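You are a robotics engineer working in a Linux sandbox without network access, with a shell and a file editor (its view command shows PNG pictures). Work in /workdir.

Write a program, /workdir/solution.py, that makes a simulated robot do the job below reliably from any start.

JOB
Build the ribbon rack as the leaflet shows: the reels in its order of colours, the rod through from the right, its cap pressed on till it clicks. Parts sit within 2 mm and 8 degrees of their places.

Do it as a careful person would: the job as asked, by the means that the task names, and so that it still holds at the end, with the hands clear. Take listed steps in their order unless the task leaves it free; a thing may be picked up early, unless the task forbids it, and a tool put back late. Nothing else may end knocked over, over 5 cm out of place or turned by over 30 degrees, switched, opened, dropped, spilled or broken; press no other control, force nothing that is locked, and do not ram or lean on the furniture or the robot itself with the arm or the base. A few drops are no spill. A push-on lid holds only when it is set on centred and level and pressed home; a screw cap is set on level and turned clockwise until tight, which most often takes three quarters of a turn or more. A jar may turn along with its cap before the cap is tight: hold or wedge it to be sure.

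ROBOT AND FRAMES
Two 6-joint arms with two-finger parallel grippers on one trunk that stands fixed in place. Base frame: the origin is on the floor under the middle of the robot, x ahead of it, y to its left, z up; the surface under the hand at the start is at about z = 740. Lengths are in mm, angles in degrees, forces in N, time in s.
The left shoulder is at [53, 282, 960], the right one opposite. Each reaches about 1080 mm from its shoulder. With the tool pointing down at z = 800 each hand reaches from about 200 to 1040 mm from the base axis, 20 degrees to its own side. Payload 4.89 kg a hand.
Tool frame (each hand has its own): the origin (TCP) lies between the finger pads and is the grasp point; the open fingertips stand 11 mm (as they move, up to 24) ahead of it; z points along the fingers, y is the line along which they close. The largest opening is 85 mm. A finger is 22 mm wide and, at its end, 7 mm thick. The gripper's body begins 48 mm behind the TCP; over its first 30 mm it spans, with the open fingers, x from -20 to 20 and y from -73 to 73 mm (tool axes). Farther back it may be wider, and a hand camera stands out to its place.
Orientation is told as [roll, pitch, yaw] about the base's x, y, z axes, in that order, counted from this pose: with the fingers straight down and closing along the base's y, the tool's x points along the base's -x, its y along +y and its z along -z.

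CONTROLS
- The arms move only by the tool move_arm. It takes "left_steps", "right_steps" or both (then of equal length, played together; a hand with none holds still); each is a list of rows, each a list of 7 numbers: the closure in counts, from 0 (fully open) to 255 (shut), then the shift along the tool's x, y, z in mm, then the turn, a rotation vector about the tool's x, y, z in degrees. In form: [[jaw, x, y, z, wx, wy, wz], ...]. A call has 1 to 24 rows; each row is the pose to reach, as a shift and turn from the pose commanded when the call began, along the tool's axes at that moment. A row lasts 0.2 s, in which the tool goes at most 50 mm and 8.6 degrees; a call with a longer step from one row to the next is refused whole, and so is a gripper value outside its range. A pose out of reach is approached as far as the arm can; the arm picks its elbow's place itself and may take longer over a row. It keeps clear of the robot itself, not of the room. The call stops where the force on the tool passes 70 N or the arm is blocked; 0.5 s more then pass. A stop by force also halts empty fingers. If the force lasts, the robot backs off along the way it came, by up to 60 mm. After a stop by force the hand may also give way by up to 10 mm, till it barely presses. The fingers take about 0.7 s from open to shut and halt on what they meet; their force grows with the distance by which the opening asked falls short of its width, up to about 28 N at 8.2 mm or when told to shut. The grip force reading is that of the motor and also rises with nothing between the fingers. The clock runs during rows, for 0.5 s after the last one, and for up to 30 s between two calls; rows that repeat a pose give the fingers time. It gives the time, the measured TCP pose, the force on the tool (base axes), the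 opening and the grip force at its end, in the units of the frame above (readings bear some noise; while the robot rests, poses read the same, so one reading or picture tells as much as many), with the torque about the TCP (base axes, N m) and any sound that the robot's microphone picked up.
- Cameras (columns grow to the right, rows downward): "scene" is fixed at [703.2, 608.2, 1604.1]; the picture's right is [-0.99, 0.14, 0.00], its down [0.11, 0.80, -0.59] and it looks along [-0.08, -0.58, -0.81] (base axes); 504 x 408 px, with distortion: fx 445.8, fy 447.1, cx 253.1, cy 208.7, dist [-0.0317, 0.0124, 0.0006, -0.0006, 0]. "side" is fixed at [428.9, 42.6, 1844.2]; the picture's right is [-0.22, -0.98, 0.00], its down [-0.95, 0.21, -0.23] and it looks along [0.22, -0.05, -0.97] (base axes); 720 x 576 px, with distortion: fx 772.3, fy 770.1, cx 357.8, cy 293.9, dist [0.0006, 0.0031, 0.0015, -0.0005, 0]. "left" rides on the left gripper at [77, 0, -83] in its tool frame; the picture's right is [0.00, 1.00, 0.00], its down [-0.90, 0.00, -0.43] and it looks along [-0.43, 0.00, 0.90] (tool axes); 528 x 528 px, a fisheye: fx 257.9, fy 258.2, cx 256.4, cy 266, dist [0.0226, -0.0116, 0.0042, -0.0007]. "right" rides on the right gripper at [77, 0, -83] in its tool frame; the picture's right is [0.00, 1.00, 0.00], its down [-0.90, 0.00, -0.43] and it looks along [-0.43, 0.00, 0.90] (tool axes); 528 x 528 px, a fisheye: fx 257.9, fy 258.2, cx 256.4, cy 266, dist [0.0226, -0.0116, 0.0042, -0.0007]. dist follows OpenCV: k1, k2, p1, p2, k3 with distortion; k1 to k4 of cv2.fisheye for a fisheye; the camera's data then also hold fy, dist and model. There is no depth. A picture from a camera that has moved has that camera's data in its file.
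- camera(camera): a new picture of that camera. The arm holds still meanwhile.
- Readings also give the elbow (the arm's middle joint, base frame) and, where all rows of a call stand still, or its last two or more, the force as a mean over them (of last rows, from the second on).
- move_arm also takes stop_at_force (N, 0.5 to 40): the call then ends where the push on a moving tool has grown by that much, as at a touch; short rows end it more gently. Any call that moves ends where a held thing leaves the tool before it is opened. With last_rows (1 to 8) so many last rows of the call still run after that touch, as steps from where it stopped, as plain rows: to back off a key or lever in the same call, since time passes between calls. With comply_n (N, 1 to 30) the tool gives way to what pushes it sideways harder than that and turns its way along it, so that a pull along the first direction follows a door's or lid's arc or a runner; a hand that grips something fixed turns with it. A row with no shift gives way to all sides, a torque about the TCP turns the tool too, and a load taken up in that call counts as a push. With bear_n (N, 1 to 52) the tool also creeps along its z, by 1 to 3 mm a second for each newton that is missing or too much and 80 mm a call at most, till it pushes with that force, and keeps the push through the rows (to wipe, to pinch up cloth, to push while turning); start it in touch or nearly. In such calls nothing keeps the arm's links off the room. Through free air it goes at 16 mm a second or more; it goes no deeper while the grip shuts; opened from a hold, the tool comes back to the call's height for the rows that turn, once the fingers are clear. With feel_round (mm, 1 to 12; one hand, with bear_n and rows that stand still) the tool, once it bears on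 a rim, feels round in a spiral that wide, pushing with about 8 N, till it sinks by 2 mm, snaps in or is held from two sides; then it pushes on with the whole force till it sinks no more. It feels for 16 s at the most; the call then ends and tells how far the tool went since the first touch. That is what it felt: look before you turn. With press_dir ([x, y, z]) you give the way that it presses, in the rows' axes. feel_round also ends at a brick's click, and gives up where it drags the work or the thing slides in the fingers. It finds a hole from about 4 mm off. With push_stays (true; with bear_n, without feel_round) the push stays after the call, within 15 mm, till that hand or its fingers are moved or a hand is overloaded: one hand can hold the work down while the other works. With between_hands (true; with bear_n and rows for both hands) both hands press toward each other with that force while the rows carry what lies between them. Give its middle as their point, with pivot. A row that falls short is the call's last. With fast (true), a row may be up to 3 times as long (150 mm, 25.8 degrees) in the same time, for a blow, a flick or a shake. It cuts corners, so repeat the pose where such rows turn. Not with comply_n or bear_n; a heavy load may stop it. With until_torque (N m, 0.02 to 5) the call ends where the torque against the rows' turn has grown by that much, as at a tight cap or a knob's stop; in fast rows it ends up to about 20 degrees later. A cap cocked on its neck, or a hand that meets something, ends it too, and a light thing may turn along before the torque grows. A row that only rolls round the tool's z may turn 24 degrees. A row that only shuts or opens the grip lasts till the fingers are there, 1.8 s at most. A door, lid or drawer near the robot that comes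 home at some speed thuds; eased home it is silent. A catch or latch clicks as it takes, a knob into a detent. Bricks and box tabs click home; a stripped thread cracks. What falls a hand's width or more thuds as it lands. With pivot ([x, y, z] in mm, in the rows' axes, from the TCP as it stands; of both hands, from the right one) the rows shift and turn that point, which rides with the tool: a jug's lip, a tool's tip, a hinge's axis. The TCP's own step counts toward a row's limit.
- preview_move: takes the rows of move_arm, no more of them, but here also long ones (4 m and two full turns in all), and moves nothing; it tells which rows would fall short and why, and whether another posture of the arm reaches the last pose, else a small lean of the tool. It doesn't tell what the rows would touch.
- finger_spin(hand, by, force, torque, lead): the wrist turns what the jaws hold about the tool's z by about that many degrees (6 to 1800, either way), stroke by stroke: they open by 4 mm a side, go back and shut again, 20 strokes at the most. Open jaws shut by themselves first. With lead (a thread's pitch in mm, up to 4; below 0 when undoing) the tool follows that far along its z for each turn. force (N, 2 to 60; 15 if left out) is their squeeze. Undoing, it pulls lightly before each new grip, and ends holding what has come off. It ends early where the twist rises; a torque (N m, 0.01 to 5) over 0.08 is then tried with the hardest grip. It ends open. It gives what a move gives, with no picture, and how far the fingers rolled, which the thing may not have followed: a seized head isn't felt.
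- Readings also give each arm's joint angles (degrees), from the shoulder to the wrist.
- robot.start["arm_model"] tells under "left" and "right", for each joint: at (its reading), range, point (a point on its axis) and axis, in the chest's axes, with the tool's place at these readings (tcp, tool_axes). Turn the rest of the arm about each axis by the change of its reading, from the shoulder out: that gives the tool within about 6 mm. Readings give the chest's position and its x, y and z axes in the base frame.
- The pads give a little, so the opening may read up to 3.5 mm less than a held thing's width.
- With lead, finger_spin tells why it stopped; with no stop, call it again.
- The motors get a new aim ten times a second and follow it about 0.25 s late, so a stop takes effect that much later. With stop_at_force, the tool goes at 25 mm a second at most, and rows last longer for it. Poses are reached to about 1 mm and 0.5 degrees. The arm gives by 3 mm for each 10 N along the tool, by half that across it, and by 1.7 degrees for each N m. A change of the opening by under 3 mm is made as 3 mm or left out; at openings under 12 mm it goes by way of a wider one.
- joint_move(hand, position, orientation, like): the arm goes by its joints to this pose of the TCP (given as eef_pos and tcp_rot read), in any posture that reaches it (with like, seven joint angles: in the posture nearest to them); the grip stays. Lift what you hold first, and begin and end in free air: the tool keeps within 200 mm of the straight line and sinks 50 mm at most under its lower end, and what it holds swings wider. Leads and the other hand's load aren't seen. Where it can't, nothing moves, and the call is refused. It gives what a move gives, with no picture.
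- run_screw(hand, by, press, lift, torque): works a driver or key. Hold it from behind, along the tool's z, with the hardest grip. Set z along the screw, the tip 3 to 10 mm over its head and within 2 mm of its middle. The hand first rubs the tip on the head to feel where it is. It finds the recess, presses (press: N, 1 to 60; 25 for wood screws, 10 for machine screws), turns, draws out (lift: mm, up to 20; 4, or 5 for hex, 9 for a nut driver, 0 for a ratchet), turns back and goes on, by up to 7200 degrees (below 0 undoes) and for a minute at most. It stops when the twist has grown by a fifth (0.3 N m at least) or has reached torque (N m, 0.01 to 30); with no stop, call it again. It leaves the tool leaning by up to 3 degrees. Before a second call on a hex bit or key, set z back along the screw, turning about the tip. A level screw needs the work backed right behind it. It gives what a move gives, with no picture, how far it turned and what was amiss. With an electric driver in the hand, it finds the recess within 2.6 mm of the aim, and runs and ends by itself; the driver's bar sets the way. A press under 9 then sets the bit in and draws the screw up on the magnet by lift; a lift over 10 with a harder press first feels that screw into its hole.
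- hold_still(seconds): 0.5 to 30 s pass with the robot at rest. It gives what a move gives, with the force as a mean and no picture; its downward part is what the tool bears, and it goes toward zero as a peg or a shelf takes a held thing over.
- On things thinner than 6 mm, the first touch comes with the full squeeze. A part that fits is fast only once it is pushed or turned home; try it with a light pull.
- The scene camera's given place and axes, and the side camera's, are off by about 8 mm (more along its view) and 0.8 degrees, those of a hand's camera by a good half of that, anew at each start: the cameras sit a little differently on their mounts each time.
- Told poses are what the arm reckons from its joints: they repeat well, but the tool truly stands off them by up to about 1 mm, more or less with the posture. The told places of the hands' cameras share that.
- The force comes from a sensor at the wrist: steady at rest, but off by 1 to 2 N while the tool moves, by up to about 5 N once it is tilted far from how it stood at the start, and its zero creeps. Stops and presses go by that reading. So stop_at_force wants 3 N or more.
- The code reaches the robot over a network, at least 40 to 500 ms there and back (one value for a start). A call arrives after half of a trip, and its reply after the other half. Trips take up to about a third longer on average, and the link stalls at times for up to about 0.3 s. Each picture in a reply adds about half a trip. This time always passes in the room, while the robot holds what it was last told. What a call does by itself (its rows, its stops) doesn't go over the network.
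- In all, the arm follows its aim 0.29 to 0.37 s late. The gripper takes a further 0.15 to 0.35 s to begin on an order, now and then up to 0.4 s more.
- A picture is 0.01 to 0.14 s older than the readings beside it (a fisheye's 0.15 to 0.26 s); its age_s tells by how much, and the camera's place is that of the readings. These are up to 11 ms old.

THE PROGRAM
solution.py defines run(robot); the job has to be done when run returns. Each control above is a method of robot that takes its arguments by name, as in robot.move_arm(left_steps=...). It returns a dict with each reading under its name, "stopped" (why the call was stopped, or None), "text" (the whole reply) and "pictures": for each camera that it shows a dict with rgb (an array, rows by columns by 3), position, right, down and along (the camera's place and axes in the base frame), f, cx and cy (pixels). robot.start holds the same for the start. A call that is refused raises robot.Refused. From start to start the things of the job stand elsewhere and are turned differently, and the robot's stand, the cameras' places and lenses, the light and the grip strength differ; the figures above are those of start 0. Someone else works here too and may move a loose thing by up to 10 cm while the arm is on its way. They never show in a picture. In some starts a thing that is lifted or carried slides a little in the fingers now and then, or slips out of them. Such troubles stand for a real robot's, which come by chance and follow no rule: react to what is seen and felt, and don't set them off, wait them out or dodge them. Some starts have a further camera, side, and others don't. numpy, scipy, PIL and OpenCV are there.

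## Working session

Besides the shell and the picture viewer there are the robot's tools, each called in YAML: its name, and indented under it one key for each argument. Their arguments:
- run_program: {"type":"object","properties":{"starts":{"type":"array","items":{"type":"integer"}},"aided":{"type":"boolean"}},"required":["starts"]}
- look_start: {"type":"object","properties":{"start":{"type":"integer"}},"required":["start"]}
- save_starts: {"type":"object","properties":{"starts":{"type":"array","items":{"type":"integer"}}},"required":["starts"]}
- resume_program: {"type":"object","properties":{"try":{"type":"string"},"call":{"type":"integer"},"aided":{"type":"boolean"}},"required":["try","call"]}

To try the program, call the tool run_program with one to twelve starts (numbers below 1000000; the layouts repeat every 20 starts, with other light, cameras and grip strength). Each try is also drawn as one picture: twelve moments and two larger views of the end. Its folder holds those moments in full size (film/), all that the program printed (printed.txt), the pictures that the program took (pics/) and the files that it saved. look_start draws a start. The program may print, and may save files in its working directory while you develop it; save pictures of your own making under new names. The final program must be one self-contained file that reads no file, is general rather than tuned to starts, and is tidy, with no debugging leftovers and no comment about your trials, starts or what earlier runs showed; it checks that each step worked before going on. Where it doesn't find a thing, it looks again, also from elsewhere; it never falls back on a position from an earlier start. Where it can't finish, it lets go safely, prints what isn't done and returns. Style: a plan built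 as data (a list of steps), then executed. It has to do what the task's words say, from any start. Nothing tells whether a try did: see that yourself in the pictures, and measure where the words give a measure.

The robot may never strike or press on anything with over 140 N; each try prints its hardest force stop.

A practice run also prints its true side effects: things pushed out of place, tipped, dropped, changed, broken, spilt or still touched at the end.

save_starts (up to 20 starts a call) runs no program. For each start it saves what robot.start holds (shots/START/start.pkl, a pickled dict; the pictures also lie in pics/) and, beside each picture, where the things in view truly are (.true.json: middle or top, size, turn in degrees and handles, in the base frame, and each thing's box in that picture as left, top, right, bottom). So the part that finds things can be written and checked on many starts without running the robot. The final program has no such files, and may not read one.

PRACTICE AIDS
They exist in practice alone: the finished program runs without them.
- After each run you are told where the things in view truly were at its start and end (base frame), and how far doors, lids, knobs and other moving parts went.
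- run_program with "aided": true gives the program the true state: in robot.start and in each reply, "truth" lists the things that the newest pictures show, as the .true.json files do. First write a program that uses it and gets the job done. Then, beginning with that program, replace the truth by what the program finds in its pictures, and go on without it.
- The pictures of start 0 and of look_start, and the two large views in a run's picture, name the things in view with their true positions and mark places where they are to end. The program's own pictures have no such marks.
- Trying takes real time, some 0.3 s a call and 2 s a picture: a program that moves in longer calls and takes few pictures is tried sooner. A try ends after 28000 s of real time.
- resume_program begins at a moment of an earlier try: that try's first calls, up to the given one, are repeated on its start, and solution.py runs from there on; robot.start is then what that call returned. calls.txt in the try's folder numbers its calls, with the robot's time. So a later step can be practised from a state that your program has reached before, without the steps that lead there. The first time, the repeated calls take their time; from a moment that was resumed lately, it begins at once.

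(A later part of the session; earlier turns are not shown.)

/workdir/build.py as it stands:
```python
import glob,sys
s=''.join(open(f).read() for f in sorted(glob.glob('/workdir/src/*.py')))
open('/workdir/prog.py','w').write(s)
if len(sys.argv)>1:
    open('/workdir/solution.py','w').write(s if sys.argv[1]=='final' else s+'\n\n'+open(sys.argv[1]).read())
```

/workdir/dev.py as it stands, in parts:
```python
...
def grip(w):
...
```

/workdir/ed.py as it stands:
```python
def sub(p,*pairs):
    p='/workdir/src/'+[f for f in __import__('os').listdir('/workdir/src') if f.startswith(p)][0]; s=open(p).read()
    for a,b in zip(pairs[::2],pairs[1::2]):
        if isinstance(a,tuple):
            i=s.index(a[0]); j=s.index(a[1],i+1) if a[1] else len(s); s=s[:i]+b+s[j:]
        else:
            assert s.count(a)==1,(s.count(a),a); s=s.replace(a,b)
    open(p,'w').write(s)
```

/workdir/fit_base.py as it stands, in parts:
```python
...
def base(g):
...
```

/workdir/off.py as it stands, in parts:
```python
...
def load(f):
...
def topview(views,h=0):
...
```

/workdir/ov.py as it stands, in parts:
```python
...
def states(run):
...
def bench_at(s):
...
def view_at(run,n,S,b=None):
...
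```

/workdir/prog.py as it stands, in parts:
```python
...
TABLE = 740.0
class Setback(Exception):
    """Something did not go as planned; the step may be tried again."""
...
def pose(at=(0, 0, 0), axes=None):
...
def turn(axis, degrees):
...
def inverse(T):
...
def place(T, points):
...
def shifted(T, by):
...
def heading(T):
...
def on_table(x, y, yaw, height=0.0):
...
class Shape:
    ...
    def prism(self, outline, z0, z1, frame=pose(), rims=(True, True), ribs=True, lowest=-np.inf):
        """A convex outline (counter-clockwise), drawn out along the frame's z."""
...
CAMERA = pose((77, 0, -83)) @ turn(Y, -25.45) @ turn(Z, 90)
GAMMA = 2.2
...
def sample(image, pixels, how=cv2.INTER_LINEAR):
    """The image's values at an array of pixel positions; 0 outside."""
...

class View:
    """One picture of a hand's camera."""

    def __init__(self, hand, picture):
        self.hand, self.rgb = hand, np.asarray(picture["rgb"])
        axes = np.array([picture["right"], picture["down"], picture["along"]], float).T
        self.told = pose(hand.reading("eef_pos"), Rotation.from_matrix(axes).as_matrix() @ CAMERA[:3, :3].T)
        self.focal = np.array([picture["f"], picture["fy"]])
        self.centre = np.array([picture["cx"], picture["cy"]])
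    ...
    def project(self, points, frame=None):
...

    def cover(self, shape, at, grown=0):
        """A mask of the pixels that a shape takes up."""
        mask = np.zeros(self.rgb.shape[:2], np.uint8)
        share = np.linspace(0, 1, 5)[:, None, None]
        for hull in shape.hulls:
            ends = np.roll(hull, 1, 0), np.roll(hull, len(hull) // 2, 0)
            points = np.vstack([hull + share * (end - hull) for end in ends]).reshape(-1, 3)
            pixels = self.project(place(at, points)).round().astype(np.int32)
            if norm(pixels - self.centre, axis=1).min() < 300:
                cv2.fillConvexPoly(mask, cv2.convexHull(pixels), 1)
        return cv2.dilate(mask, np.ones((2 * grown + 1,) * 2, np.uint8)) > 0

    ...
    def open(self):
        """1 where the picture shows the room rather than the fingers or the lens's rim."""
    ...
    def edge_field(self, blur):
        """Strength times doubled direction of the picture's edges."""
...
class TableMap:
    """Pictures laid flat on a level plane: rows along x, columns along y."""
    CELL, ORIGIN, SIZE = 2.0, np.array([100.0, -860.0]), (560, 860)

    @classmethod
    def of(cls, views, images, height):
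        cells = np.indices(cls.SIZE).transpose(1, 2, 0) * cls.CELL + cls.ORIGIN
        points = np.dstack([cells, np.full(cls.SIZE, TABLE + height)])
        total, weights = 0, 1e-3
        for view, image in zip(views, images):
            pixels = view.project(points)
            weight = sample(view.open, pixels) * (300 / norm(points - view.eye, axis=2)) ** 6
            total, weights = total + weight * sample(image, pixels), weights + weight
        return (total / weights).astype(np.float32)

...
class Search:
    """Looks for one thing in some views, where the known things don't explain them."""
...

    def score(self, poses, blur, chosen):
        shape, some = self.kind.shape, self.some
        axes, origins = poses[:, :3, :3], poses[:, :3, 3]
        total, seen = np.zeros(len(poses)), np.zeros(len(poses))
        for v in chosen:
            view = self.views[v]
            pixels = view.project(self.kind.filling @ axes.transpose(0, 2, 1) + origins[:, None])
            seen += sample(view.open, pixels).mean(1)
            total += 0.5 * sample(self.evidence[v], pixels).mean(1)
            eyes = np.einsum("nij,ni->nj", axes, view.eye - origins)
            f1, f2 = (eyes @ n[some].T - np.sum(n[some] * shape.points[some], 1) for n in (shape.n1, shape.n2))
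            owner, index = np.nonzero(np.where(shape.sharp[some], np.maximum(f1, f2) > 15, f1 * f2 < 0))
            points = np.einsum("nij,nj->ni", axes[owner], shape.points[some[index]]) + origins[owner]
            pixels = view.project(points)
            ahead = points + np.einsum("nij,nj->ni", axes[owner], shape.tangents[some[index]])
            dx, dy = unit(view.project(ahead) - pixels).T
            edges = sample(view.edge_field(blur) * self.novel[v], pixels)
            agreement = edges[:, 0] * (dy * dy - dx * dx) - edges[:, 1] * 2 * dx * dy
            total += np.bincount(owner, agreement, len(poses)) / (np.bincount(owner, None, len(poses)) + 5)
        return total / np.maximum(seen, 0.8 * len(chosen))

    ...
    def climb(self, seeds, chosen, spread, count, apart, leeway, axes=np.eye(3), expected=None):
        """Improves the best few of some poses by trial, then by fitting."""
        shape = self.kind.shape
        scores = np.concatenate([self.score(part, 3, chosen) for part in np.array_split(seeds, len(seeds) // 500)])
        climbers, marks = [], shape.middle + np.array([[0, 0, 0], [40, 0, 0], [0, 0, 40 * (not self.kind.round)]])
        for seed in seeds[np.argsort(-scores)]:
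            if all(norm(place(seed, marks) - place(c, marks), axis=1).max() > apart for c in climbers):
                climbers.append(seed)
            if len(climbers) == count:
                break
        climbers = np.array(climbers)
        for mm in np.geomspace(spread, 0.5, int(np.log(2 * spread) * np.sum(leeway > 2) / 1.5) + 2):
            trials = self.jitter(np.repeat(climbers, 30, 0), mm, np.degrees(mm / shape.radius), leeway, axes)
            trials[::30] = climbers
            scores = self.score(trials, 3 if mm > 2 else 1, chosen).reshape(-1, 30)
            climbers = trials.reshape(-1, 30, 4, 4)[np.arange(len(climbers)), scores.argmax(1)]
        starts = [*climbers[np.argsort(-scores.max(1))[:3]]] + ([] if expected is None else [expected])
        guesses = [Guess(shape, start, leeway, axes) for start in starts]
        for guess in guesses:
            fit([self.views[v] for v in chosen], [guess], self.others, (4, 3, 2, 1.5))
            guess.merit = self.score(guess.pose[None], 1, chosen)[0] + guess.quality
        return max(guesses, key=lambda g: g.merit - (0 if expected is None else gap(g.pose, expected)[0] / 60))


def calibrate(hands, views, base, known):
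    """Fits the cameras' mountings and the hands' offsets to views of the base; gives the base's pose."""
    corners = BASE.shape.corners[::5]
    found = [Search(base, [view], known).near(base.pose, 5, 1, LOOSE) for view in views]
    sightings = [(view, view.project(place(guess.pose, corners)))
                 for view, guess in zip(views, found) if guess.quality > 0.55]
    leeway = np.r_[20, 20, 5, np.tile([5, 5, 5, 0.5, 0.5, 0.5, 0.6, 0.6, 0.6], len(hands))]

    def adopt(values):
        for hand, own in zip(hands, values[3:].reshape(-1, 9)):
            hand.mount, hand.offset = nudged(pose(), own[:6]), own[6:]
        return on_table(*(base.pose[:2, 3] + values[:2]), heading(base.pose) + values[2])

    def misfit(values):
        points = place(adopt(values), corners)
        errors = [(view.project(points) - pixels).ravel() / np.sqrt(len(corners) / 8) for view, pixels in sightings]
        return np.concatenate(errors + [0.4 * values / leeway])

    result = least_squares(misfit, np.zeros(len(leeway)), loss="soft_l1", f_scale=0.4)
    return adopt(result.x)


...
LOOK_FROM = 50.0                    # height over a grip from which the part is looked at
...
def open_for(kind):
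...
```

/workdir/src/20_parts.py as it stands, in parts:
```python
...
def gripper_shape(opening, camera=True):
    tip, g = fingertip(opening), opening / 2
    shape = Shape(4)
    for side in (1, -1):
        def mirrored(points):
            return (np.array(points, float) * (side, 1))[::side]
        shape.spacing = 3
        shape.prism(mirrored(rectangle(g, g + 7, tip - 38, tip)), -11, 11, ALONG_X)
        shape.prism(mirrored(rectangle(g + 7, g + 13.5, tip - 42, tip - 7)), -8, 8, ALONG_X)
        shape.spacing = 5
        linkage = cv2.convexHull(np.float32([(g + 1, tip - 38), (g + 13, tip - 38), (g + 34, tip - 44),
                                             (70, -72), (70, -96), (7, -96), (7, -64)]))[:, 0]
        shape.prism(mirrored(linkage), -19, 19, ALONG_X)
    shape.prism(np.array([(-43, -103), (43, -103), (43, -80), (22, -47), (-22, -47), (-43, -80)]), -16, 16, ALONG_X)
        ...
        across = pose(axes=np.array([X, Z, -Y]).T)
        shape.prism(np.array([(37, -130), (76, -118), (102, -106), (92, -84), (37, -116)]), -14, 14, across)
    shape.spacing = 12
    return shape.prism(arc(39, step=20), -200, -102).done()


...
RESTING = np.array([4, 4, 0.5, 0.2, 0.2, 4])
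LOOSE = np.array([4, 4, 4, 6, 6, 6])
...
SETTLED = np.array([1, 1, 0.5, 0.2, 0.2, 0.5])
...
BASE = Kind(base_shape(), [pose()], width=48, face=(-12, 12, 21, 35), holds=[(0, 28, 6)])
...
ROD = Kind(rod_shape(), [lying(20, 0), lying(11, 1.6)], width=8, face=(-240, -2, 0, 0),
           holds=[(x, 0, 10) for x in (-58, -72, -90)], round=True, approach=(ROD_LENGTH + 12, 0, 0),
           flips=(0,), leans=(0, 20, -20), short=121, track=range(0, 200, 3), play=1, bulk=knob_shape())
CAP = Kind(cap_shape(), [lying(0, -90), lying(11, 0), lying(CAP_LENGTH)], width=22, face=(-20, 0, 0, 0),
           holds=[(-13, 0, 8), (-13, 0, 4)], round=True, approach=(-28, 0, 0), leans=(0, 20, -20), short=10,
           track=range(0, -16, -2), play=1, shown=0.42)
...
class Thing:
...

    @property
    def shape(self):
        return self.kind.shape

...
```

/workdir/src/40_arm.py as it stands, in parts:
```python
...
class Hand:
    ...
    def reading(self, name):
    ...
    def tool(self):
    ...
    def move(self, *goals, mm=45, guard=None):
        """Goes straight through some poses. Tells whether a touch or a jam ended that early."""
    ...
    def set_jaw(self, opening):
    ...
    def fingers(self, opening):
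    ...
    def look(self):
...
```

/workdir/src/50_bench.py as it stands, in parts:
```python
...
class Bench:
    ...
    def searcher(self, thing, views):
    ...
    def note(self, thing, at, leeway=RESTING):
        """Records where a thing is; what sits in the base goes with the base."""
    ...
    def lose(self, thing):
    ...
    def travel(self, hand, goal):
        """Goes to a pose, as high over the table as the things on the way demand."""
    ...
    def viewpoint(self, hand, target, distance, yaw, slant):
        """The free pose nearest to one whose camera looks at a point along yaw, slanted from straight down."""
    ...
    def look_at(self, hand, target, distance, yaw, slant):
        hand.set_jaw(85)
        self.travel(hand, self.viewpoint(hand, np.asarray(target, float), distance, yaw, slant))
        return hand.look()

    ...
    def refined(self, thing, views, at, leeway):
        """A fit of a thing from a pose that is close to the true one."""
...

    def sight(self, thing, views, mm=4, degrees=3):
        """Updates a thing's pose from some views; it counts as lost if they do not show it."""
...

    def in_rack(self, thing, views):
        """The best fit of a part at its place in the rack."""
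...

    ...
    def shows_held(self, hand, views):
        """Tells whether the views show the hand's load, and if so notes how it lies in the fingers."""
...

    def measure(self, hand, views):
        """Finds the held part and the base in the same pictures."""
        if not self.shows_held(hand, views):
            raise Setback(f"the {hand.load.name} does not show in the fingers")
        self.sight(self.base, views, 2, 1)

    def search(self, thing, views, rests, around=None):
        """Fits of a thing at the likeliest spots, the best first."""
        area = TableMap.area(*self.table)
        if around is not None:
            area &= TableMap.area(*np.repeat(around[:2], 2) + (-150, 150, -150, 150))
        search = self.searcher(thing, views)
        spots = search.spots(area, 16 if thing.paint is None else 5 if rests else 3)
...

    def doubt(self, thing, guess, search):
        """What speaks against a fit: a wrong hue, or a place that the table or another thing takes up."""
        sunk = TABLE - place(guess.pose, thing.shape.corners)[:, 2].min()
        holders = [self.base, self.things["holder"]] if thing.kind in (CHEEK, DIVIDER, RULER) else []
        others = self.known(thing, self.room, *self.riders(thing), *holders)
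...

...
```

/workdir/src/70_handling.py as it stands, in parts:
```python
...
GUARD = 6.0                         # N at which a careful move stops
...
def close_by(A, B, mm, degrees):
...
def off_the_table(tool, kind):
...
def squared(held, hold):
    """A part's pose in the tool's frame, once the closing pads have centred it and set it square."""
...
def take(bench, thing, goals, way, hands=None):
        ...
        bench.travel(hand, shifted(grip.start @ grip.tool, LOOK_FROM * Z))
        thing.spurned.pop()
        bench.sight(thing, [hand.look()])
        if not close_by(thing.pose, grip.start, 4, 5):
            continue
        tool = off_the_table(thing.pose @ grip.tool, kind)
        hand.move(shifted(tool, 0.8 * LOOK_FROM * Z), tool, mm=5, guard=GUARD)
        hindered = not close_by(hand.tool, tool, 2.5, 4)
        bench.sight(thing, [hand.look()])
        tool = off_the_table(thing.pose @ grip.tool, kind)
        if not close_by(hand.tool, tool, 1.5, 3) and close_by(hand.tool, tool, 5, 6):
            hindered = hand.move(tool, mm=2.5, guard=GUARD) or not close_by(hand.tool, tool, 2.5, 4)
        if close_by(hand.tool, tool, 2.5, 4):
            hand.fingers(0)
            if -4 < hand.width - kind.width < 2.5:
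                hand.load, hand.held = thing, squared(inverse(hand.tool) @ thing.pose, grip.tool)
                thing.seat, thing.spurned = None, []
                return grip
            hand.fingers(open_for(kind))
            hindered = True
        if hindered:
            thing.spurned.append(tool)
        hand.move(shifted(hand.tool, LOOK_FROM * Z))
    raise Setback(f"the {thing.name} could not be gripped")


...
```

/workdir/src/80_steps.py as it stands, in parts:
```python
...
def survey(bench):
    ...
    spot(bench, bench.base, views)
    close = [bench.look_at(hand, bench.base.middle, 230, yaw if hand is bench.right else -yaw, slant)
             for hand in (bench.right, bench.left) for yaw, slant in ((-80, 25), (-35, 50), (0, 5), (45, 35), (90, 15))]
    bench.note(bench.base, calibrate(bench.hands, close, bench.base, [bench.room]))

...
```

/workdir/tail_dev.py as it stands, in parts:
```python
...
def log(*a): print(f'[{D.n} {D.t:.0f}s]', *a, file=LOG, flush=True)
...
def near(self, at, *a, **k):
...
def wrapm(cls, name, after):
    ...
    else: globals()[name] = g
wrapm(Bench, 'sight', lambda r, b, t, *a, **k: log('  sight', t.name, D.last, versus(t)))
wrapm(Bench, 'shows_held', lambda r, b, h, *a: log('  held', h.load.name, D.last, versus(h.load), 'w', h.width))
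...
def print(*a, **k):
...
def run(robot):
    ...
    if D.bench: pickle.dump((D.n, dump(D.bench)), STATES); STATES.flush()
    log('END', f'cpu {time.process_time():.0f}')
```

```bash
cd /workdir; export OMP_NUM_THREADS=1 OPENBLAS_NUM_THREADS=1; dmesg 2>/dev/null | grep -i -E "killed process" | tail -10 | cut -c1-200; cat off.py; cat t_plan.py | head -50; python3 sm.py 015
```

```text
# offline helpers
from prog import *
import pickle,glob,time,sys
from mont import mont
np.set_printoptions(precision=2,suppress=True,linewidth=170)
class R0: pass
def load(f):
    shots=pickle.load(open(f,'rb')); r=R0(); r.start=shots[0]; L=Link(r)
    H={s:Hand(L,s) for s in('left','right')}; views=[]
    for s in shots:
        L.readings=s; v=View(H[s['cam']],s['pic']); v.tag=s['tag']; v.shot=s; views.append(v)
    return views,H,shots[0].get('truth')
def start(n): return load(glob.glob(f'/workdir/runs/00[67]_start{n}/e.pkl')[0])
def draw(v,things,scale=2,crop=False,others=(),col=(0,255,0)):
    im=cv2.resize(v.rgb[:,:,::-1],None,fx=scale,fy=scale,interpolation=cv2.INTER_CUBIC); P=[]
    for i,(sh,T) in enumerate(things):
        idx=v.shown(sh,T,[t for j,t in enumerate(things) if j!=i]+list(others))
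        for p in (v.project(place(T,sh.points[idx]))+.5)*scale-.5:
            cv2.circle(im,tuple(int(round(a*4)) for a in p),3,col,-1,cv2.LINE_AA,2); P.append(p)
    if crop and P:
        P=np.array(P); lo=np.maximum(P.min(0)-crop,0).astype(int); hi=(P.max(0)+crop).astype(int); im=im[lo[1]:hi[1],lo[0]:hi[0]]
    return im
def topview(views,h=0):
    return np.dstack([TableMap.of(views,[v.rgb[...,c].astype(np.float32) for v in views],h) for c in (2,1,0)]).astype(np.uint8)
def cell(p): return tuple(int(round(a)) for a in ((np.array(p[:2])-TableMap.ORIGIN)/TableMap.CELL)[::-1])
def calibrated(n):
    V,H,T=start(n); c=pickle.load(open(f'/workdir/v/cal{n}.pkl','rb'))
    for k,h in H.items(): h.mount,h.offset=c['cal'][k]
    m,f=c['m'],c['f']
    known=[Thing('room',ROOM,pose=on_table(*f,0)),Thing('base',BASE,'wood',c['base'])]
    return V,H,T,known,TableMap.area(m[0]-390,f[0]+170,m[1]-585,m[1]+585)
from off import *
import prog
def bench_for(n):
    V,H,T,known,area=calibrated(n); S=[v for v in V if v.tag=='survey']
    r=R0(); r.start=V[-1].shot; b=Bench(r)
    b.overview=lambda *a: S
    C=iter([v for v in V if v.tag=='calib']+[None]*9)
    b.look_at=lambda *a: None
    c=pickle.load(open(f'/workdir/v/cal{n}.pkl','rb'))
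    prog.calibrate=lambda *a: c['base']
    prog.survey(b)
    pickle.dump((b.table,{k:(t.pose,t.leeway) for k,t in b.things.items()}),open(f'v/world{n}.pkl','wb'))
    err=[norm(b.things[c+' reel'].pose[:3,3]-t['centre']) for c,t in zip(RIBBONS,T[9:])]
    for k,t in b.things.items():
        if t.kind in(CHEEK,DIVIDER): err.append(min(norm(t.pose[:2,3]-q['centre'][:2]) for q in T[1:9] if q['name'][-3:]==('eek' if t.kind is CHEEK else 'der')))
    return b,max(err)
for n in map(int,sys.argv[1:]):
    t=time.time(); b,e=bench_for(n); print(n,'err',round(e,1),'t',round(time.time()-t),'ruler',b.things['ruler'].pose[:2,3].round(),'rod',b.things['rod'].pose[:2,3].round(),'cap',b.things['cap'].pose[:2,3].round(),flush=True)
== 015_start89 [391 1055s] END cpu 140 touch {} min m base 0.89 held 1.05 q cap 0.69 rod 0.82
== 015_start90 [18 24s]   search base 8 views rests 1.76[709.  -0. 741.] 1.76[709.  -0. 741.] 1.74[710.  -0. 742.] touch {} min m base 9 held 9 q cap 9 rod 9
== 015_start91 [18 26s]   search base 8 views rests 0.49[559. 222. 740.] 0.47[455. -50. 735.] 0.47[455. -50. 735.] touch {} min m base 9 held 9 q cap 9 rod 9
== 015_start92 [428 1019s] END cpu 151 touch {} min m base 0.87 held 1.14 q cap 0.59 rod 0.81
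     [383 905s] PRINT ruler: the ruler has left the left hand
== 015_start93 [18 24s]   search base 8 views rests 1.64[585.  63. 741.] 1.63[586.  66. 742.] 1.56[586.  65. 741.] touch {} min m base 9 held 9 q cap 9 rod 9
== 015_start94 [18 24s]   search base 8 views rests 0.87[613. -79. 735.] 0.86[613. -79. 735.] 0.78[613. -79. 735.] touch {} min m base 9 held 9 q cap 9 rod 9
== 015_start95 [18 24s]   search base 8 views rests 1.85[ 621. -105.  745.] 1.67[ 620. -105.  744.] 1.43[ 620. -104.  744.] touch {} min m base 9 held 9 q cap 9 rod 9
== 015_start96 [436 1180s] END cpu 142 touch {'purple': 1} min m base 0.96 held 1.09 q cap 0.7 rod 0.91
== 015_start97 [40 81s]   search reel 8 views rests 2.01[ 708. -456.  751.] 1.92[ 796. -317.  751.] 1.89[ 636. -345.  751.] touch {} min m base 9 held 9 q cap 9 rod 9
== 015_start98 [41 83s]   search rod 8 views rests 1.61[ 793. -148.  760.] 0.90[792. -91. 760.] 0.83[796.  31. 760.] touch {} min m base 9 held 9 q cap 9 rod 9
== 015_start99 [41 76s]   search holder 8 views rests 1.54[701. 239. 739.] 1.53[701. 239. 739.] -0.84[713. -61. 740.] touch {} min m base 9 held 9 q cap 9 rod 9
== 015_start100 [410 1017s] END cpu 134 touch {'d4': 5, 'd5': 3, 'purple': 1, 'cap': 2} min m base 0.95 held 1.24 q cap 0.74 rod 0.86
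```

```bash
cd /workdir; export OMP_NUM_THREADS=1 OPENBLAS_NUM_THREADS=1; cat >> ov.py <<'E'
E
cat > rp.py <<'E'
from ov import *
def views_of(run, count=8):
    """bench (state after the last picture) and the first pictures of a run that may have been cut off"""
    f=open(f'/workdir/runs/{run}/states.pkl','rb'); S={}
    while True:
        try: n,s=pickle.load(f); S[n]=s
        except Exception: break
    files=sorted(glob.glob(f'/workdir/runs/{run}/pics/*.png'),key=lambda f:int(f.split('/')[-1].split('_')[0]))
    files=[f for f in files if not f.split('/')[-1].startswith('000')][:count]
    b=bench_at(S[0]); V=[]
    for f in files:
        j=json.load(open(f[:-4]+'.json')); j['rgb']=np.array(Image.open(f).convert('RGB')); side=f[:-4].split('_')[-1]
        h=getattr(b,side)
        axes=np.array([j['right'],j['down'],j['along']]).T@CAMERA[:3,:3].T
        h.link.readings[side+'_eef_pos']=list(np.array(j['position'])-axes@CAMERA[:3,3]); h.link.readings[side+'_width']=85
        V.append(View(h,j))
    return b,V,S
if __name__=='__main__':
    ims=[]
    for run in sys.argv[1:]:
        b,V,S=views_of(run); ims.append(cv2.resize(topview(V),None,fx=.9,fy=.9))
        print(run,len(V),[q for q in S[0]['readings'].get('truth',[]) if q['name']=='rack base'])
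    cv2.imwrite('v/a.png',np.hstack(ims))
E
ls runs/015_start91/pics | head -30 | tr '\n' ' '; python3 rp.py 015_start91 015_start94
```

```text
000_left.json 000_left.png 000_right.json 000_right.png 000_scene.json 000_scene.png 000_side.json 000_side.png 002_right.json 002_right.png 005_right.json 005_right.png 007_right.json 007_right.png 010_right.json 010_right.png 013_left.json 013_left.png 016_left.json 016_left.png 018_left.json 018_left.png 021_left.json 021_left.png 025_right.json 025_right.png 027_right.json 027_right.png 030_right.json 030_right.png 015_start91 8 [{'name': 'rack base', 'centre': [458.0, -51.0, 758.0], 'size': [254.0, 106.0, 36.0], 'yaw': -18.0, 'tilt': 0, 'foot_top_z': [740.0, 776.0]}]
015_start94 8 [{'name': 'rack base', 'centre': [614.0, -79.0, 758.0], 'size': [254.0, 106.0, 36.0], 'yaw': 179.0, 'tilt': 0, 'foot_top_z': [740.0, 776.0]}]
```

View /workdir/v/a.png

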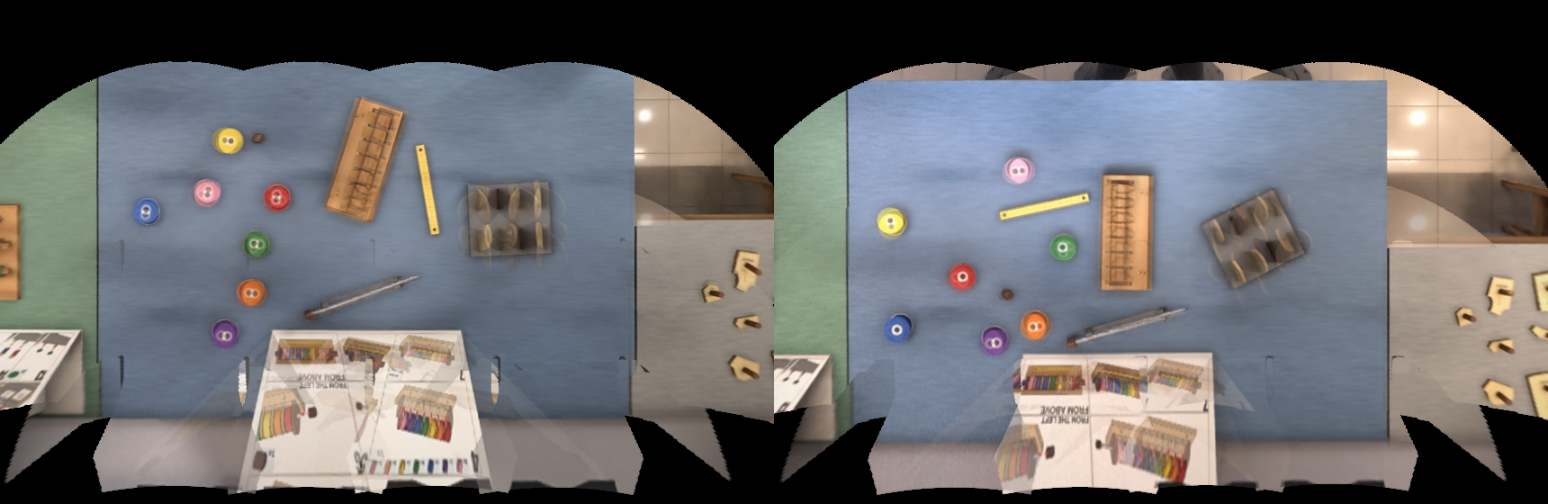

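```bash
cd /workdir; export OMP_NUM_THREADS=1 OPENBLAS_NUM_THREADS=1; cat > /tmp/e.py <<'E'
import sys; sys.path.insert(0,'/workdir')
from ed import sub
sub('30',('class View:','    @property\n    def tool(self):'),'''class Camera:
    """Where a hand's camera was for one picture, and how its lens draws."""

    def __init__(self, hand, picture):
        axes = np.array([picture["right"], picture["down"], picture["along"]], float).T
        self.hand = hand
        self.told = pose(hand.reading("eef_pos"), Rotation.from_matrix(axes).as_matrix() @ CAMERA[:3, :3].T)
        self.focal = np.array([picture["f"], picture["fy"]])
        self.centre = np.array([picture["cx"], picture["cy"]])
        self.lens = np.asarray(picture["dist"], float)

''',
'''    def cover(self, shape, at, grown=0):''','''
class View(Camera):
    """One picture of a hand's camera."""

    def __init__(self, hand, picture):
        super().__init__(hand, picture)
        self.camera, self.rgb = Camera(hand, picture), np.asarray(picture["rgb"])
        self.opening = round(hand.width)
        self.linear = cv2.GaussianBlur((self.rgb / np.float32(255)) ** GAMMA, (0, 0), 0.6)
        self.fields = {}

    def cover(self, shape, at, grown=0):''',
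('''        cells = np.indices(cls.SIZE).transpose(1, 2, 0) * cls.CELL + cls.ORIGIN
''','''    @classmethod
    def area('''),'''        strips = []
        for cells in np.array_split(np.indices(cls.SIZE, np.int16).transpose(1, 2, 0), 16):
            points = np.dstack([cells * cls.CELL + cls.ORIGIN, np.full(cells.shape[:2], TABLE + height)])
            total, weights = 0, 1e-3
            for view, image in zip(views, images):
                pixels = view.project(points)
                weight = sample(view.open, pixels) * (300 / norm(points - view.eye, axis=2)) ** 6
                total, weights = total + weight * sample(image, pixels), weights + weight
            strips.append(np.float32(total / weights))
        return np.vstack(strips)

''',
'''    def score(self, poses, blur, chosen):
        shape, some = self.kind.shape, self.some
''','''    def score(self, poses, blur, chosen):
        """How well each of some poses suits the colours and edges of the chosen views."""
        edges = {v: self.views[v].edge_field(blur) * self.novel[v] for v in chosen}
        return np.concatenate([self.agreement(poses[i:i + 100], edges) for i in range(0, len(poses), 100)])

    def agreement(self, poses, fields):
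        shape, some = self.kind.shape, self.some
''','''        for v in chosen:
            view = self.views[v]
            pixels = view.project(self.kind.filling''','''        for v, edge_field in fields.items():
            view = self.views[v]
            pixels = view.project(self.kind.filling''',
'''sample(view.edge_field(blur) * self.novel[v], pixels)''','''sample(edge_field, pixels)''',
'''            agreement = edges[:, 0] * (dy * dy - dx * dx) - edges[:, 1] * 2 * dx * dy
            total += np.bincount(owner, agreement, len(poses))''','''            alike = edges[:, 0] * (dy * dy - dx * dx) - edges[:, 1] * 2 * dx * dy
            total += np.bincount(owner, alike, len(poses))''',
'''0.8 * len(chosen))''','''0.8 * len(fields))''',
'''        scores = np.concatenate([self.score(part, 3, chosen) for part in np.array_split(seeds, len(seeds) // 500)])
''','''        scores = self.score(seeds, 3, chosen)
''',
('''    corners = BASE.shape.corners[::5]
''','''    leeway = np.r_[20, 20, 5'''),'''    corners, sightings = BASE.shape.corners[::5], []
    for view in views:
        guess = Search(base, [view], known).near(base.pose, 5, 1, LOOSE)
        if guess.quality > 0.55:
            sightings.append((view.camera, view.project(place(guess.pose, corners))))
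    if any(sum(camera.hand is hand for camera, _ in sightings) < 3 for hand in hands):
        raise Setback("the base does not show well enough to calibrate the cameras")
''',
'''[(view.project(points) - pixels).ravel() / np.sqrt(len(corners) / 8) for view, pixels in sightings]''',
'''[(camera.project(points) - pixels).ravel() / np.sqrt(len(corners) / 8) for camera, pixels in sightings]''')
sub('80','''    close = [bench.look_at(hand, bench.base.middle, 230, yaw if hand is bench.right else -yaw, slant)
             for hand in (bench.right, bench.left) for yaw, slant in ((-80, 25), (-35, 50), (0, 5), (45, 35), (90, 15))]
''','''    angles = (-80, 25), (-35, 50), (0, 5), (45, 35), (90, 15)
    close = (bench.look_at(hand, bench.base.middle, 230, yaw if hand is bench.right else -yaw, slant)
             for hand in (bench.right, bench.left) for yaw, slant in angles)
''')
sub('50','''        sunk = TABLE - place(guess.pose, thing.shape.corners)[:, 2].min()
''','''        sunk = 0 if guess.leeway is RESTING else TABLE - place(guess.pose, thing.shape.corners)[:, 2].min()
''')
E
python3 /tmp/e.py; sed -i "s/log('END', f'cpu {time.process_time():.0f}')/log('END', f'cpu {time.process_time():.0f} rss {__import__(\"resource\").getrusage(0).ru_maxrss >> 10}')/" tail_dev.py; python3 build.py tail_dev.py
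sed -i 's/^def views_of(run, count=8):/def views_of(run, count=8, lazy=False):/; s/        V.append(View(h,j))/        V.append((lambda h=h,j=j,p=list(h.link.readings[side+"_eef_pos"]),side=side: (h.link.readings.__setitem__(side+"_eef_pos",p),View(h,j))[1]) if lazy else View(h,j))/' rp.py
sed -i 's/views_of(sys.argv\[1\],18)/views_of(sys.argv[1],18,True)/; s/^views,close=V\[:8\],V\[8:\]/views,close=[f() for f in V[:8]],(f() for f in V[8:])/' t_mem.py; python3 t_mem.py 015_start89
```

```text
py (12, 12)
import (100, 100)
views (140, 142)
table (214, 227) 0.6
base (267, 271) 5.5
cal (268, 271) 2.9
holder (270, 271) 5.6
reels (281, 281) 5.7
ruler (281, 281) 3.5
rod (289, 288) 2.0
cap (289, 295) 1.3
cap free (289, 295) 2.8
rod free (289, 295) 3.2
grip (289, 295) 0.4
```

```bash
cd /workdir; for d in runs/013* runs/015_start{89,92,96,100}; do awk -v d=$d '/STEP/{s=$4" "$5} /sight base/{m=substr($5,2)+0; if(m<1.08) print d, s, $1,$5,$6,$7}' $d/log.txt; done | cut -c6- | head -50; echo; for d in runs/013* runs/015_start{89,92,96,100}; do awk -v d=$d '/STEP/{s=$4" "$5} /(sight|held) /&&!/sight base/{for(i=1;i<=NF;i++) if($i~/^m-?[0-9]/){m=substr($i,2)+0; if(m<1.15) print d, s, $1,$3,$i,$(i+1),$(i+2)}}' $d/log.txt; done | cut -c6- | head -40
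```

```text
013_start81 red reel [154 m0.98 q0.83 n123
013_start81 purple reel [224 m1.05 q0.79 n236
013_start81 pink reel [241 m1.06 q0.75 n355
013_start82 red reel [156 m0.73 q0.60 n101
013_start82 red reel [161 m0.88 q0.66 n156
013_start82 orange reel [170 m1.05 q0.73 n191
013_start82 purple reel [229 m1.03 q0.76 n240
013_start82 pink reel [248 m1.03 q0.76 n362
013_start82 ruler cpu [394 m1.03 q0.61 n311
013_start83 standing the [46 m-0.14 q0.05 n30
013_start84 red reel [170 m0.87 q0.74 n136
013_start84 red reel [175 m1.06 q0.82 n194
013_start85 red reel [180 m1.02 q0.89 n147
013_start85 red reel [185 m1.06 q0.84 n211
013_start86 red reel [171 m0.94 q0.83 n138
013_start86 purple reel [238 m1.07 q0.79 n227
013_start86 pink reel [255 m1.06 q0.77 n368
013_start87 red reel [158 m0.74 q0.61 n107
013_start87 red reel [163 m0.94 q0.74 n185
013_start87 orange reel [171 m1.06 q0.79 n207
013_start87 purple reel [221 m1.03 q0.74 n217
013_start88 red reel [183 m0.77 q0.64 n111
013_start88 red reel [188 m0.93 q0.70 n156
013_start88 orange reel [197 m1.02 q0.72 n196
013_start88 orange reel [202 m1.01 q0.64 n217
013_start88 pink reel [275 m1.06 q0.76 n396
015_start89 red reel [154 m0.89 q0.79 n143
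015_start89 red reel [159 m1.04 q0.84 n208
015_start89 pink reel [243 m1.05 q0.75 n350
015_start92 red reel [178 m0.92 q0.80 n144
015_start92 red reel [180 m0.94 q0.80 n146
015_start92 red reel [182 m0.87 q0.75 n133
015_start92 red reel [187 m1.01 q0.82 n199
015_start92 pink reel [273 m1.03 q0.72 n368
015_start96 left cheek [48 m1.05 q0.77 n138
015_start96 red reel [158 m0.96 q0.82 n141
015_start96 red reel [160 m1.00 q0.85 n137
015_start96 purple reel [236 m1.05 q0.77 n229
015_start96 purple reel [238 m1.05 q0.78 n232
015_start96 pink reel [262 m1.03 q0.75 n336
015_start100 red reel [193 m0.95 q0.79 n150
015_start100 red reel [198 m1.07 q0.81 n207

013_start82 green reel [192 sight m-0.49 q0.00 n0
013_start82 pink reel [236 sight m1.09 q0.47 n31
013_start83 blue reel [265 sight m1.05 q0.81 n17
013_start83 blue reel [268 held m1.11 q0.68 n41
013_start83 rod cpu [335 held m1.09 q0.55 n117
013_start83 rod cpu [341 held m1.10 q0.54 n113
013_start87 purple reel [221 held m1.10 q0.64 n37
013_start88 rod cpu [312 held m1.11 q0.63 n138
015_start89 divider 6 [138 held m1.05 q0.76 n53
015_start92 orange reel [192 sight m0.91 q0.69 n20
015_start92 rod cpu [307 held m1.14 q0.73 n160
015_start96 rod cpu [293 held m1.09 q0.57 n126
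```

```bash
cd /workdir; export OMP_NUM_THREADS=1 OPENBLAS_NUM_THREADS=1; python3 ov.py 013_start82 156 161 394 -f
```

```text
(no output)
```

View /workdir/v/a.png

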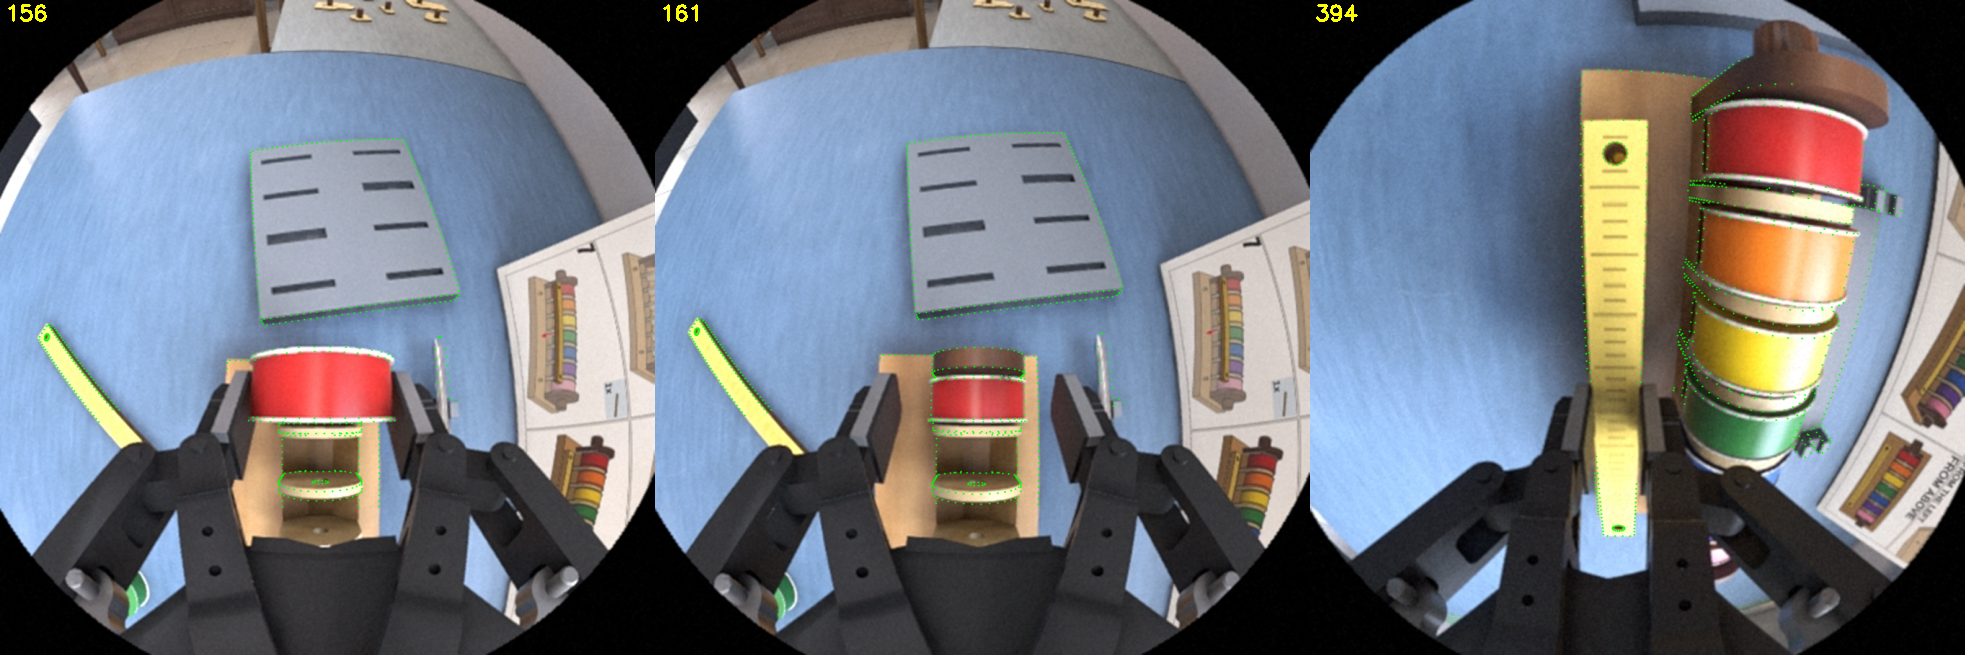

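```bash
cd /workdir; export OMP_NUM_THREADS=1 OPENBLAS_NUM_THREADS=1; cat > t_z.py <<'E'
from ov import *
rng=np.random.default_rng(0)
for run,ns in (('013_start82',(156,161,170,229,394)),('013_start87',(158,221)),('013_start88',(183,202)),('015_start96',(48,))):
    S=states(run)
    for n in ns:
        b,v=view_at(run,n,S); P=b.base.pose.copy(); out=[]
        g=b.searcher(b.base,[v]).near(P,2,1,RESTING); true=f'{g.merit:.2f}/{g.quality:.2f}/{g.support}'
        for k in range(24):
            a=rng.uniform(0,6.28); d=rng.uniform(20,90)
            Q=shifted(P,(d*np.cos(a),d*np.sin(a),0))@turn(Z,rng.normal(0,2)); b.note(b.base,Q)
            g=b.searcher(b.base,[v]).near(Q,2,1,RESTING); out.append((round(g.quality,2),round(g.merit,2),g.support))
        print(run,n,true,[tuple(map(float,o)) for o in sorted(out)[-4:]],flush=True)
E
python3 t_z.py
```

```text
013_start82 156 0.73/0.60/100 [(0.28, 0.37, 23.0), (0.31, 0.38, 40.0), (0.39, 0.57, 53.0), (0.66, 0.84, 89.0)]
013_start82 161 1.02/0.66/203 [(0.28, 0.36, 28.0), (0.3, 0.56, 155.0), (0.42, 0.6, 48.0), (0.43, 0.61, 48.0)]
013_start82 170 1.04/0.72/189 [(0.34, 0.45, 27.0), (0.38, 0.57, 43.0), (0.38, 0.57, 69.0), (0.48, 0.66, 93.0)]
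013_start82 229 1.03/0.76/240 [(0.25, 0.31, 41.0), (0.28, 0.36, 37.0), (0.29, 0.45, 75.0), (0.31, 0.41, 47.0)]
013_start82 394 1.03/0.61/314 [(0.23, 0.47, 121.0), (0.24, 0.49, 154.0), (0.42, 0.73, 170.0), (0.47, 0.89, 244.0)]
013_start87 158 0.75/0.62/109 [(0.34, 0.43, 40.0), (0.36, 0.36, 23.0), (0.42, 0.56, 55.0), (0.74, 0.92, 93.0)]
013_start87 221 1.03/0.74/217 [(0.33, 0.43, 65.0), (0.37, 0.53, 112.0), (0.38, 0.49, 64.0), (0.42, 0.64, 125.0)]
013_start88 183 0.77/0.64/111 [(0.35, 0.44, 139.0), (0.35, 0.48, 96.0), (0.38, 0.39, 19.0), (0.43, 0.58, 119.0)]
013_start88 202 1.21/0.75/308 [(0.37, 0.68, 116.0), (0.41, 0.69, 137.0), (0.45, 0.84, 231.0), (0.57, 0.92, 169.0)]
015_start96 48 1.05/0.77/138 [(0.28, 0.43, 58.0), (0.29, 0.44, 60.0), (0.31, 0.35, 97.0), (0.46, 0.55, 24.0)]
```

```bash
cd /workdir; export OMP_NUM_THREADS=1 OPENBLAS_NUM_THREADS=1; grep -E "^\[(18[89]|19[0-9]) " runs/015_start92/log.txt | cut -c1-150; python3 ov.py 015_start92 190 192 -f; cp v/a.png v/b.png; python3 ov.py 013_start82 234 236 -f;  python3 -c "
import cv2,numpy as np
cv2.imwrite('v/a.png',cv2.resize(np.hstack([cv2.imread('v/b.png'),cv2.imread('v/a.png')]),None,fx=.75,fy=.75,interpolation=cv2.INTER_AREA))"
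```

```text
[190 445s]   sight orange reel m1.96 q0.90 n92 moved[-0.3  0.3  0.8] 0.1deg cpu0.1 err[-0.3  0.4  0.9]
[192 449s]   sight orange reel m0.91 q0.69 n20 moved[ 1.4  0.  -0.3] 0.0deg cpu0.1 err[1.  0.4 0.7]
[194 454s]   fingers right 0 -> 53.8
[197 461s]   held orange reel m1.36 q0.81 n52 moved[-0.   0.2  1.1] 0.3deg cpu0.1 err[ 0.3 -0.   1. ] w 53.8
[197 461s]   sight base m1.13 q0.84 n229 moved[ 0.4  0.2 -0.2] 0.1deg cpu0.2 err[0. 0. 0.]
```

View /workdir/v/a.png

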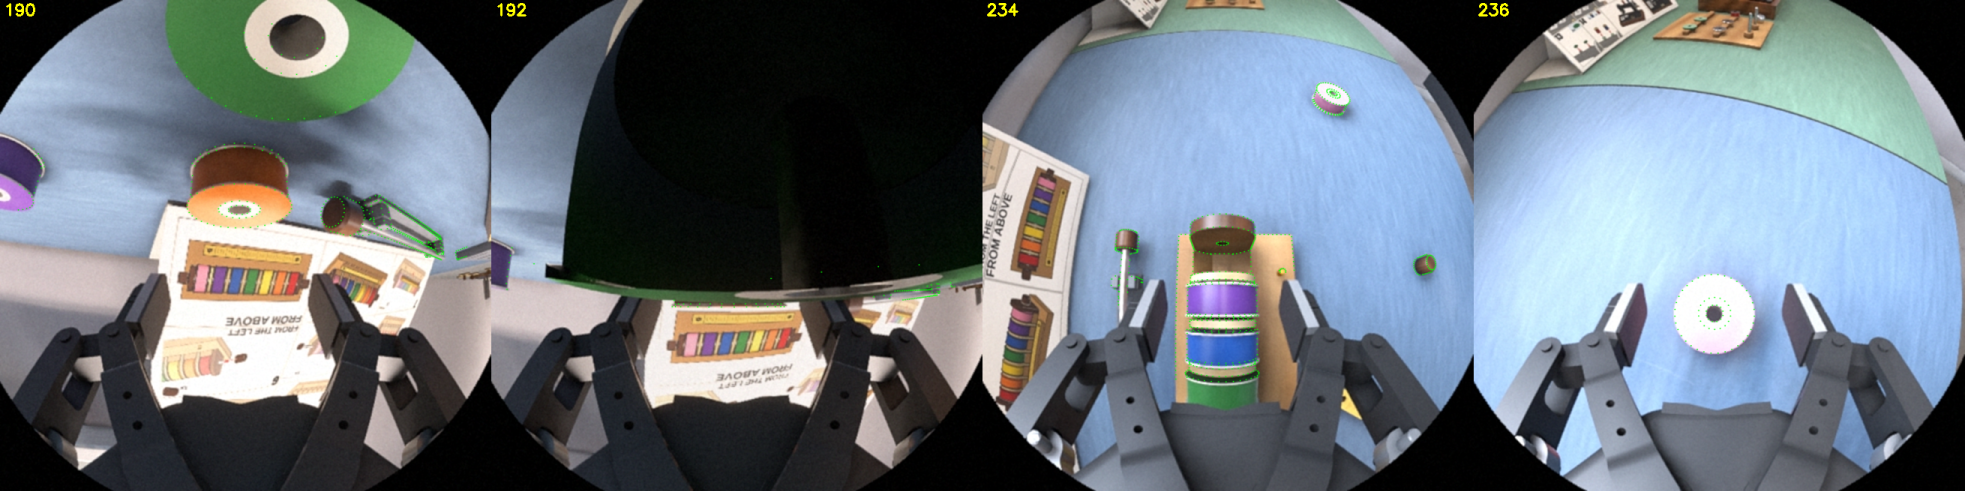

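```bash
cd /workdir; export OMP_NUM_THREADS=1 OPENBLAS_NUM_THREADS=1; cat > /tmp/e.py <<'E'
import sys; sys.path.insert(0,'/workdir')
from ed import sub
sub('20','''        shape.prism(np.array([(37, -130), (76, -118), (102, -106), (92, -84), (37, -116)]), -14, 14, across)
''','''        housing = np.array([(37, -130), (76, -118), (102, -106), (92, -84), (72, -70), (37, -116)])
        shape.prism(housing, -14, 14, across)
''')
sub('70',('''        thing.spurned.pop()
''','''    raise Setback(f"the {thing.name} could not be gripped")'''),'''        bench.sight(thing, [hand.look()])
        if not close_by(thing.pose, grip.start, 4, 5):
            thing.spurned.pop()
            continue
        tool = off_the_table(thing.pose @ grip.tool, kind)
        hand.move(shifted(tool, 0.8 * LOOK_FROM * Z), tool, mm=5, guard=GUARD)
        bench.sight(thing, [hand.look()])
        tool = off_the_table(thing.pose @ grip.tool, kind)
        if not close_by(hand.tool, tool, 1.5, 3) and close_by(hand.tool, tool, 5, 6):
            hand.move(tool, mm=2.5, guard=GUARD)
        if close_by(hand.tool, tool, 2.5, 4):
            hand.fingers(0)
            if -4 < hand.width - kind.width < 2.5:
                hand.load, hand.held = thing, squared(inverse(hand.tool) @ thing.pose, grip.tool)
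                thing.seat, thing.spurned = None, []
                return grip
            hand.fingers(open_for(kind))
        hand.move(shifted(hand.tool, LOOK_FROM * Z))
''')
sub('50','''        hand.set_jaw(85)
        self.travel(hand, self.viewpoint(''','''        hand.set_jaw(0 if hand.load else 85)
        self.travel(hand, self.viewpoint(''',
('''    def sight(self, thing''','''    def in_rack('''),'''    def shows(self, thing, views, mm, degrees):
        """Tells whether the views show a thing about where it was, and if so updates its pose."""
        guess = self.searcher(thing, views).near(thing.pose, mm, degrees, thing.leeway)
        if guess.likely:
            self.note(thing, guess.pose, thing.leeway)
            if thing is self.base:
                level = on_table(*guess.pose[:2, 3], heading(guess.pose))
                self.note(thing, self.refined(thing, views, level, SETTLED).pose)
        return guess.likely

    def sight(self, thing, views, mm=4, degrees=3):
        """Updates a thing's pose from some views; it counts as lost if they do not show it."""
        if not self.shows(thing, views, mm, degrees):
            self.lose(thing)
            raise Setback(f"the {thing.name} is not where it was")

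''',
('''    def measure(self''','''    def search('''),'''    def measure(self, hand, views):
        """Finds the held part and the base; a hand over the rack stands back if its load hides too much."""
        if not self.shows_held(hand, views):
            raise Setback(f"the {hand.load.name} does not show in the fingers")
        if hand.load.kind in (ROD, CAP):
            self.sight(self.base, views, 2, 1)
        elif not self.shows(self.base, views, 2, 1):
            here = hand.tool
            self.sight(self.base, [self.look_at(hand, self.base.middle, 290, heading(here) + 180, 25)], 2, 1)
            self.travel(hand, here)

''')
s=open('/workdir/tail_dev.py').read()
s=s.replace("wrapm(Bench, 'sight', lambda r, b, t, *a, **k: log('  sight',","wrapm(Bench, 'shows', lambda r, b, t, *a, **k: log('  sight',")
open('/workdir/tail_dev.py','w').write(s)
E
python3 /tmp/e.py; python3 build.py tail_dev.py; python3 -c "import prog"
```

```text
(no output)
```

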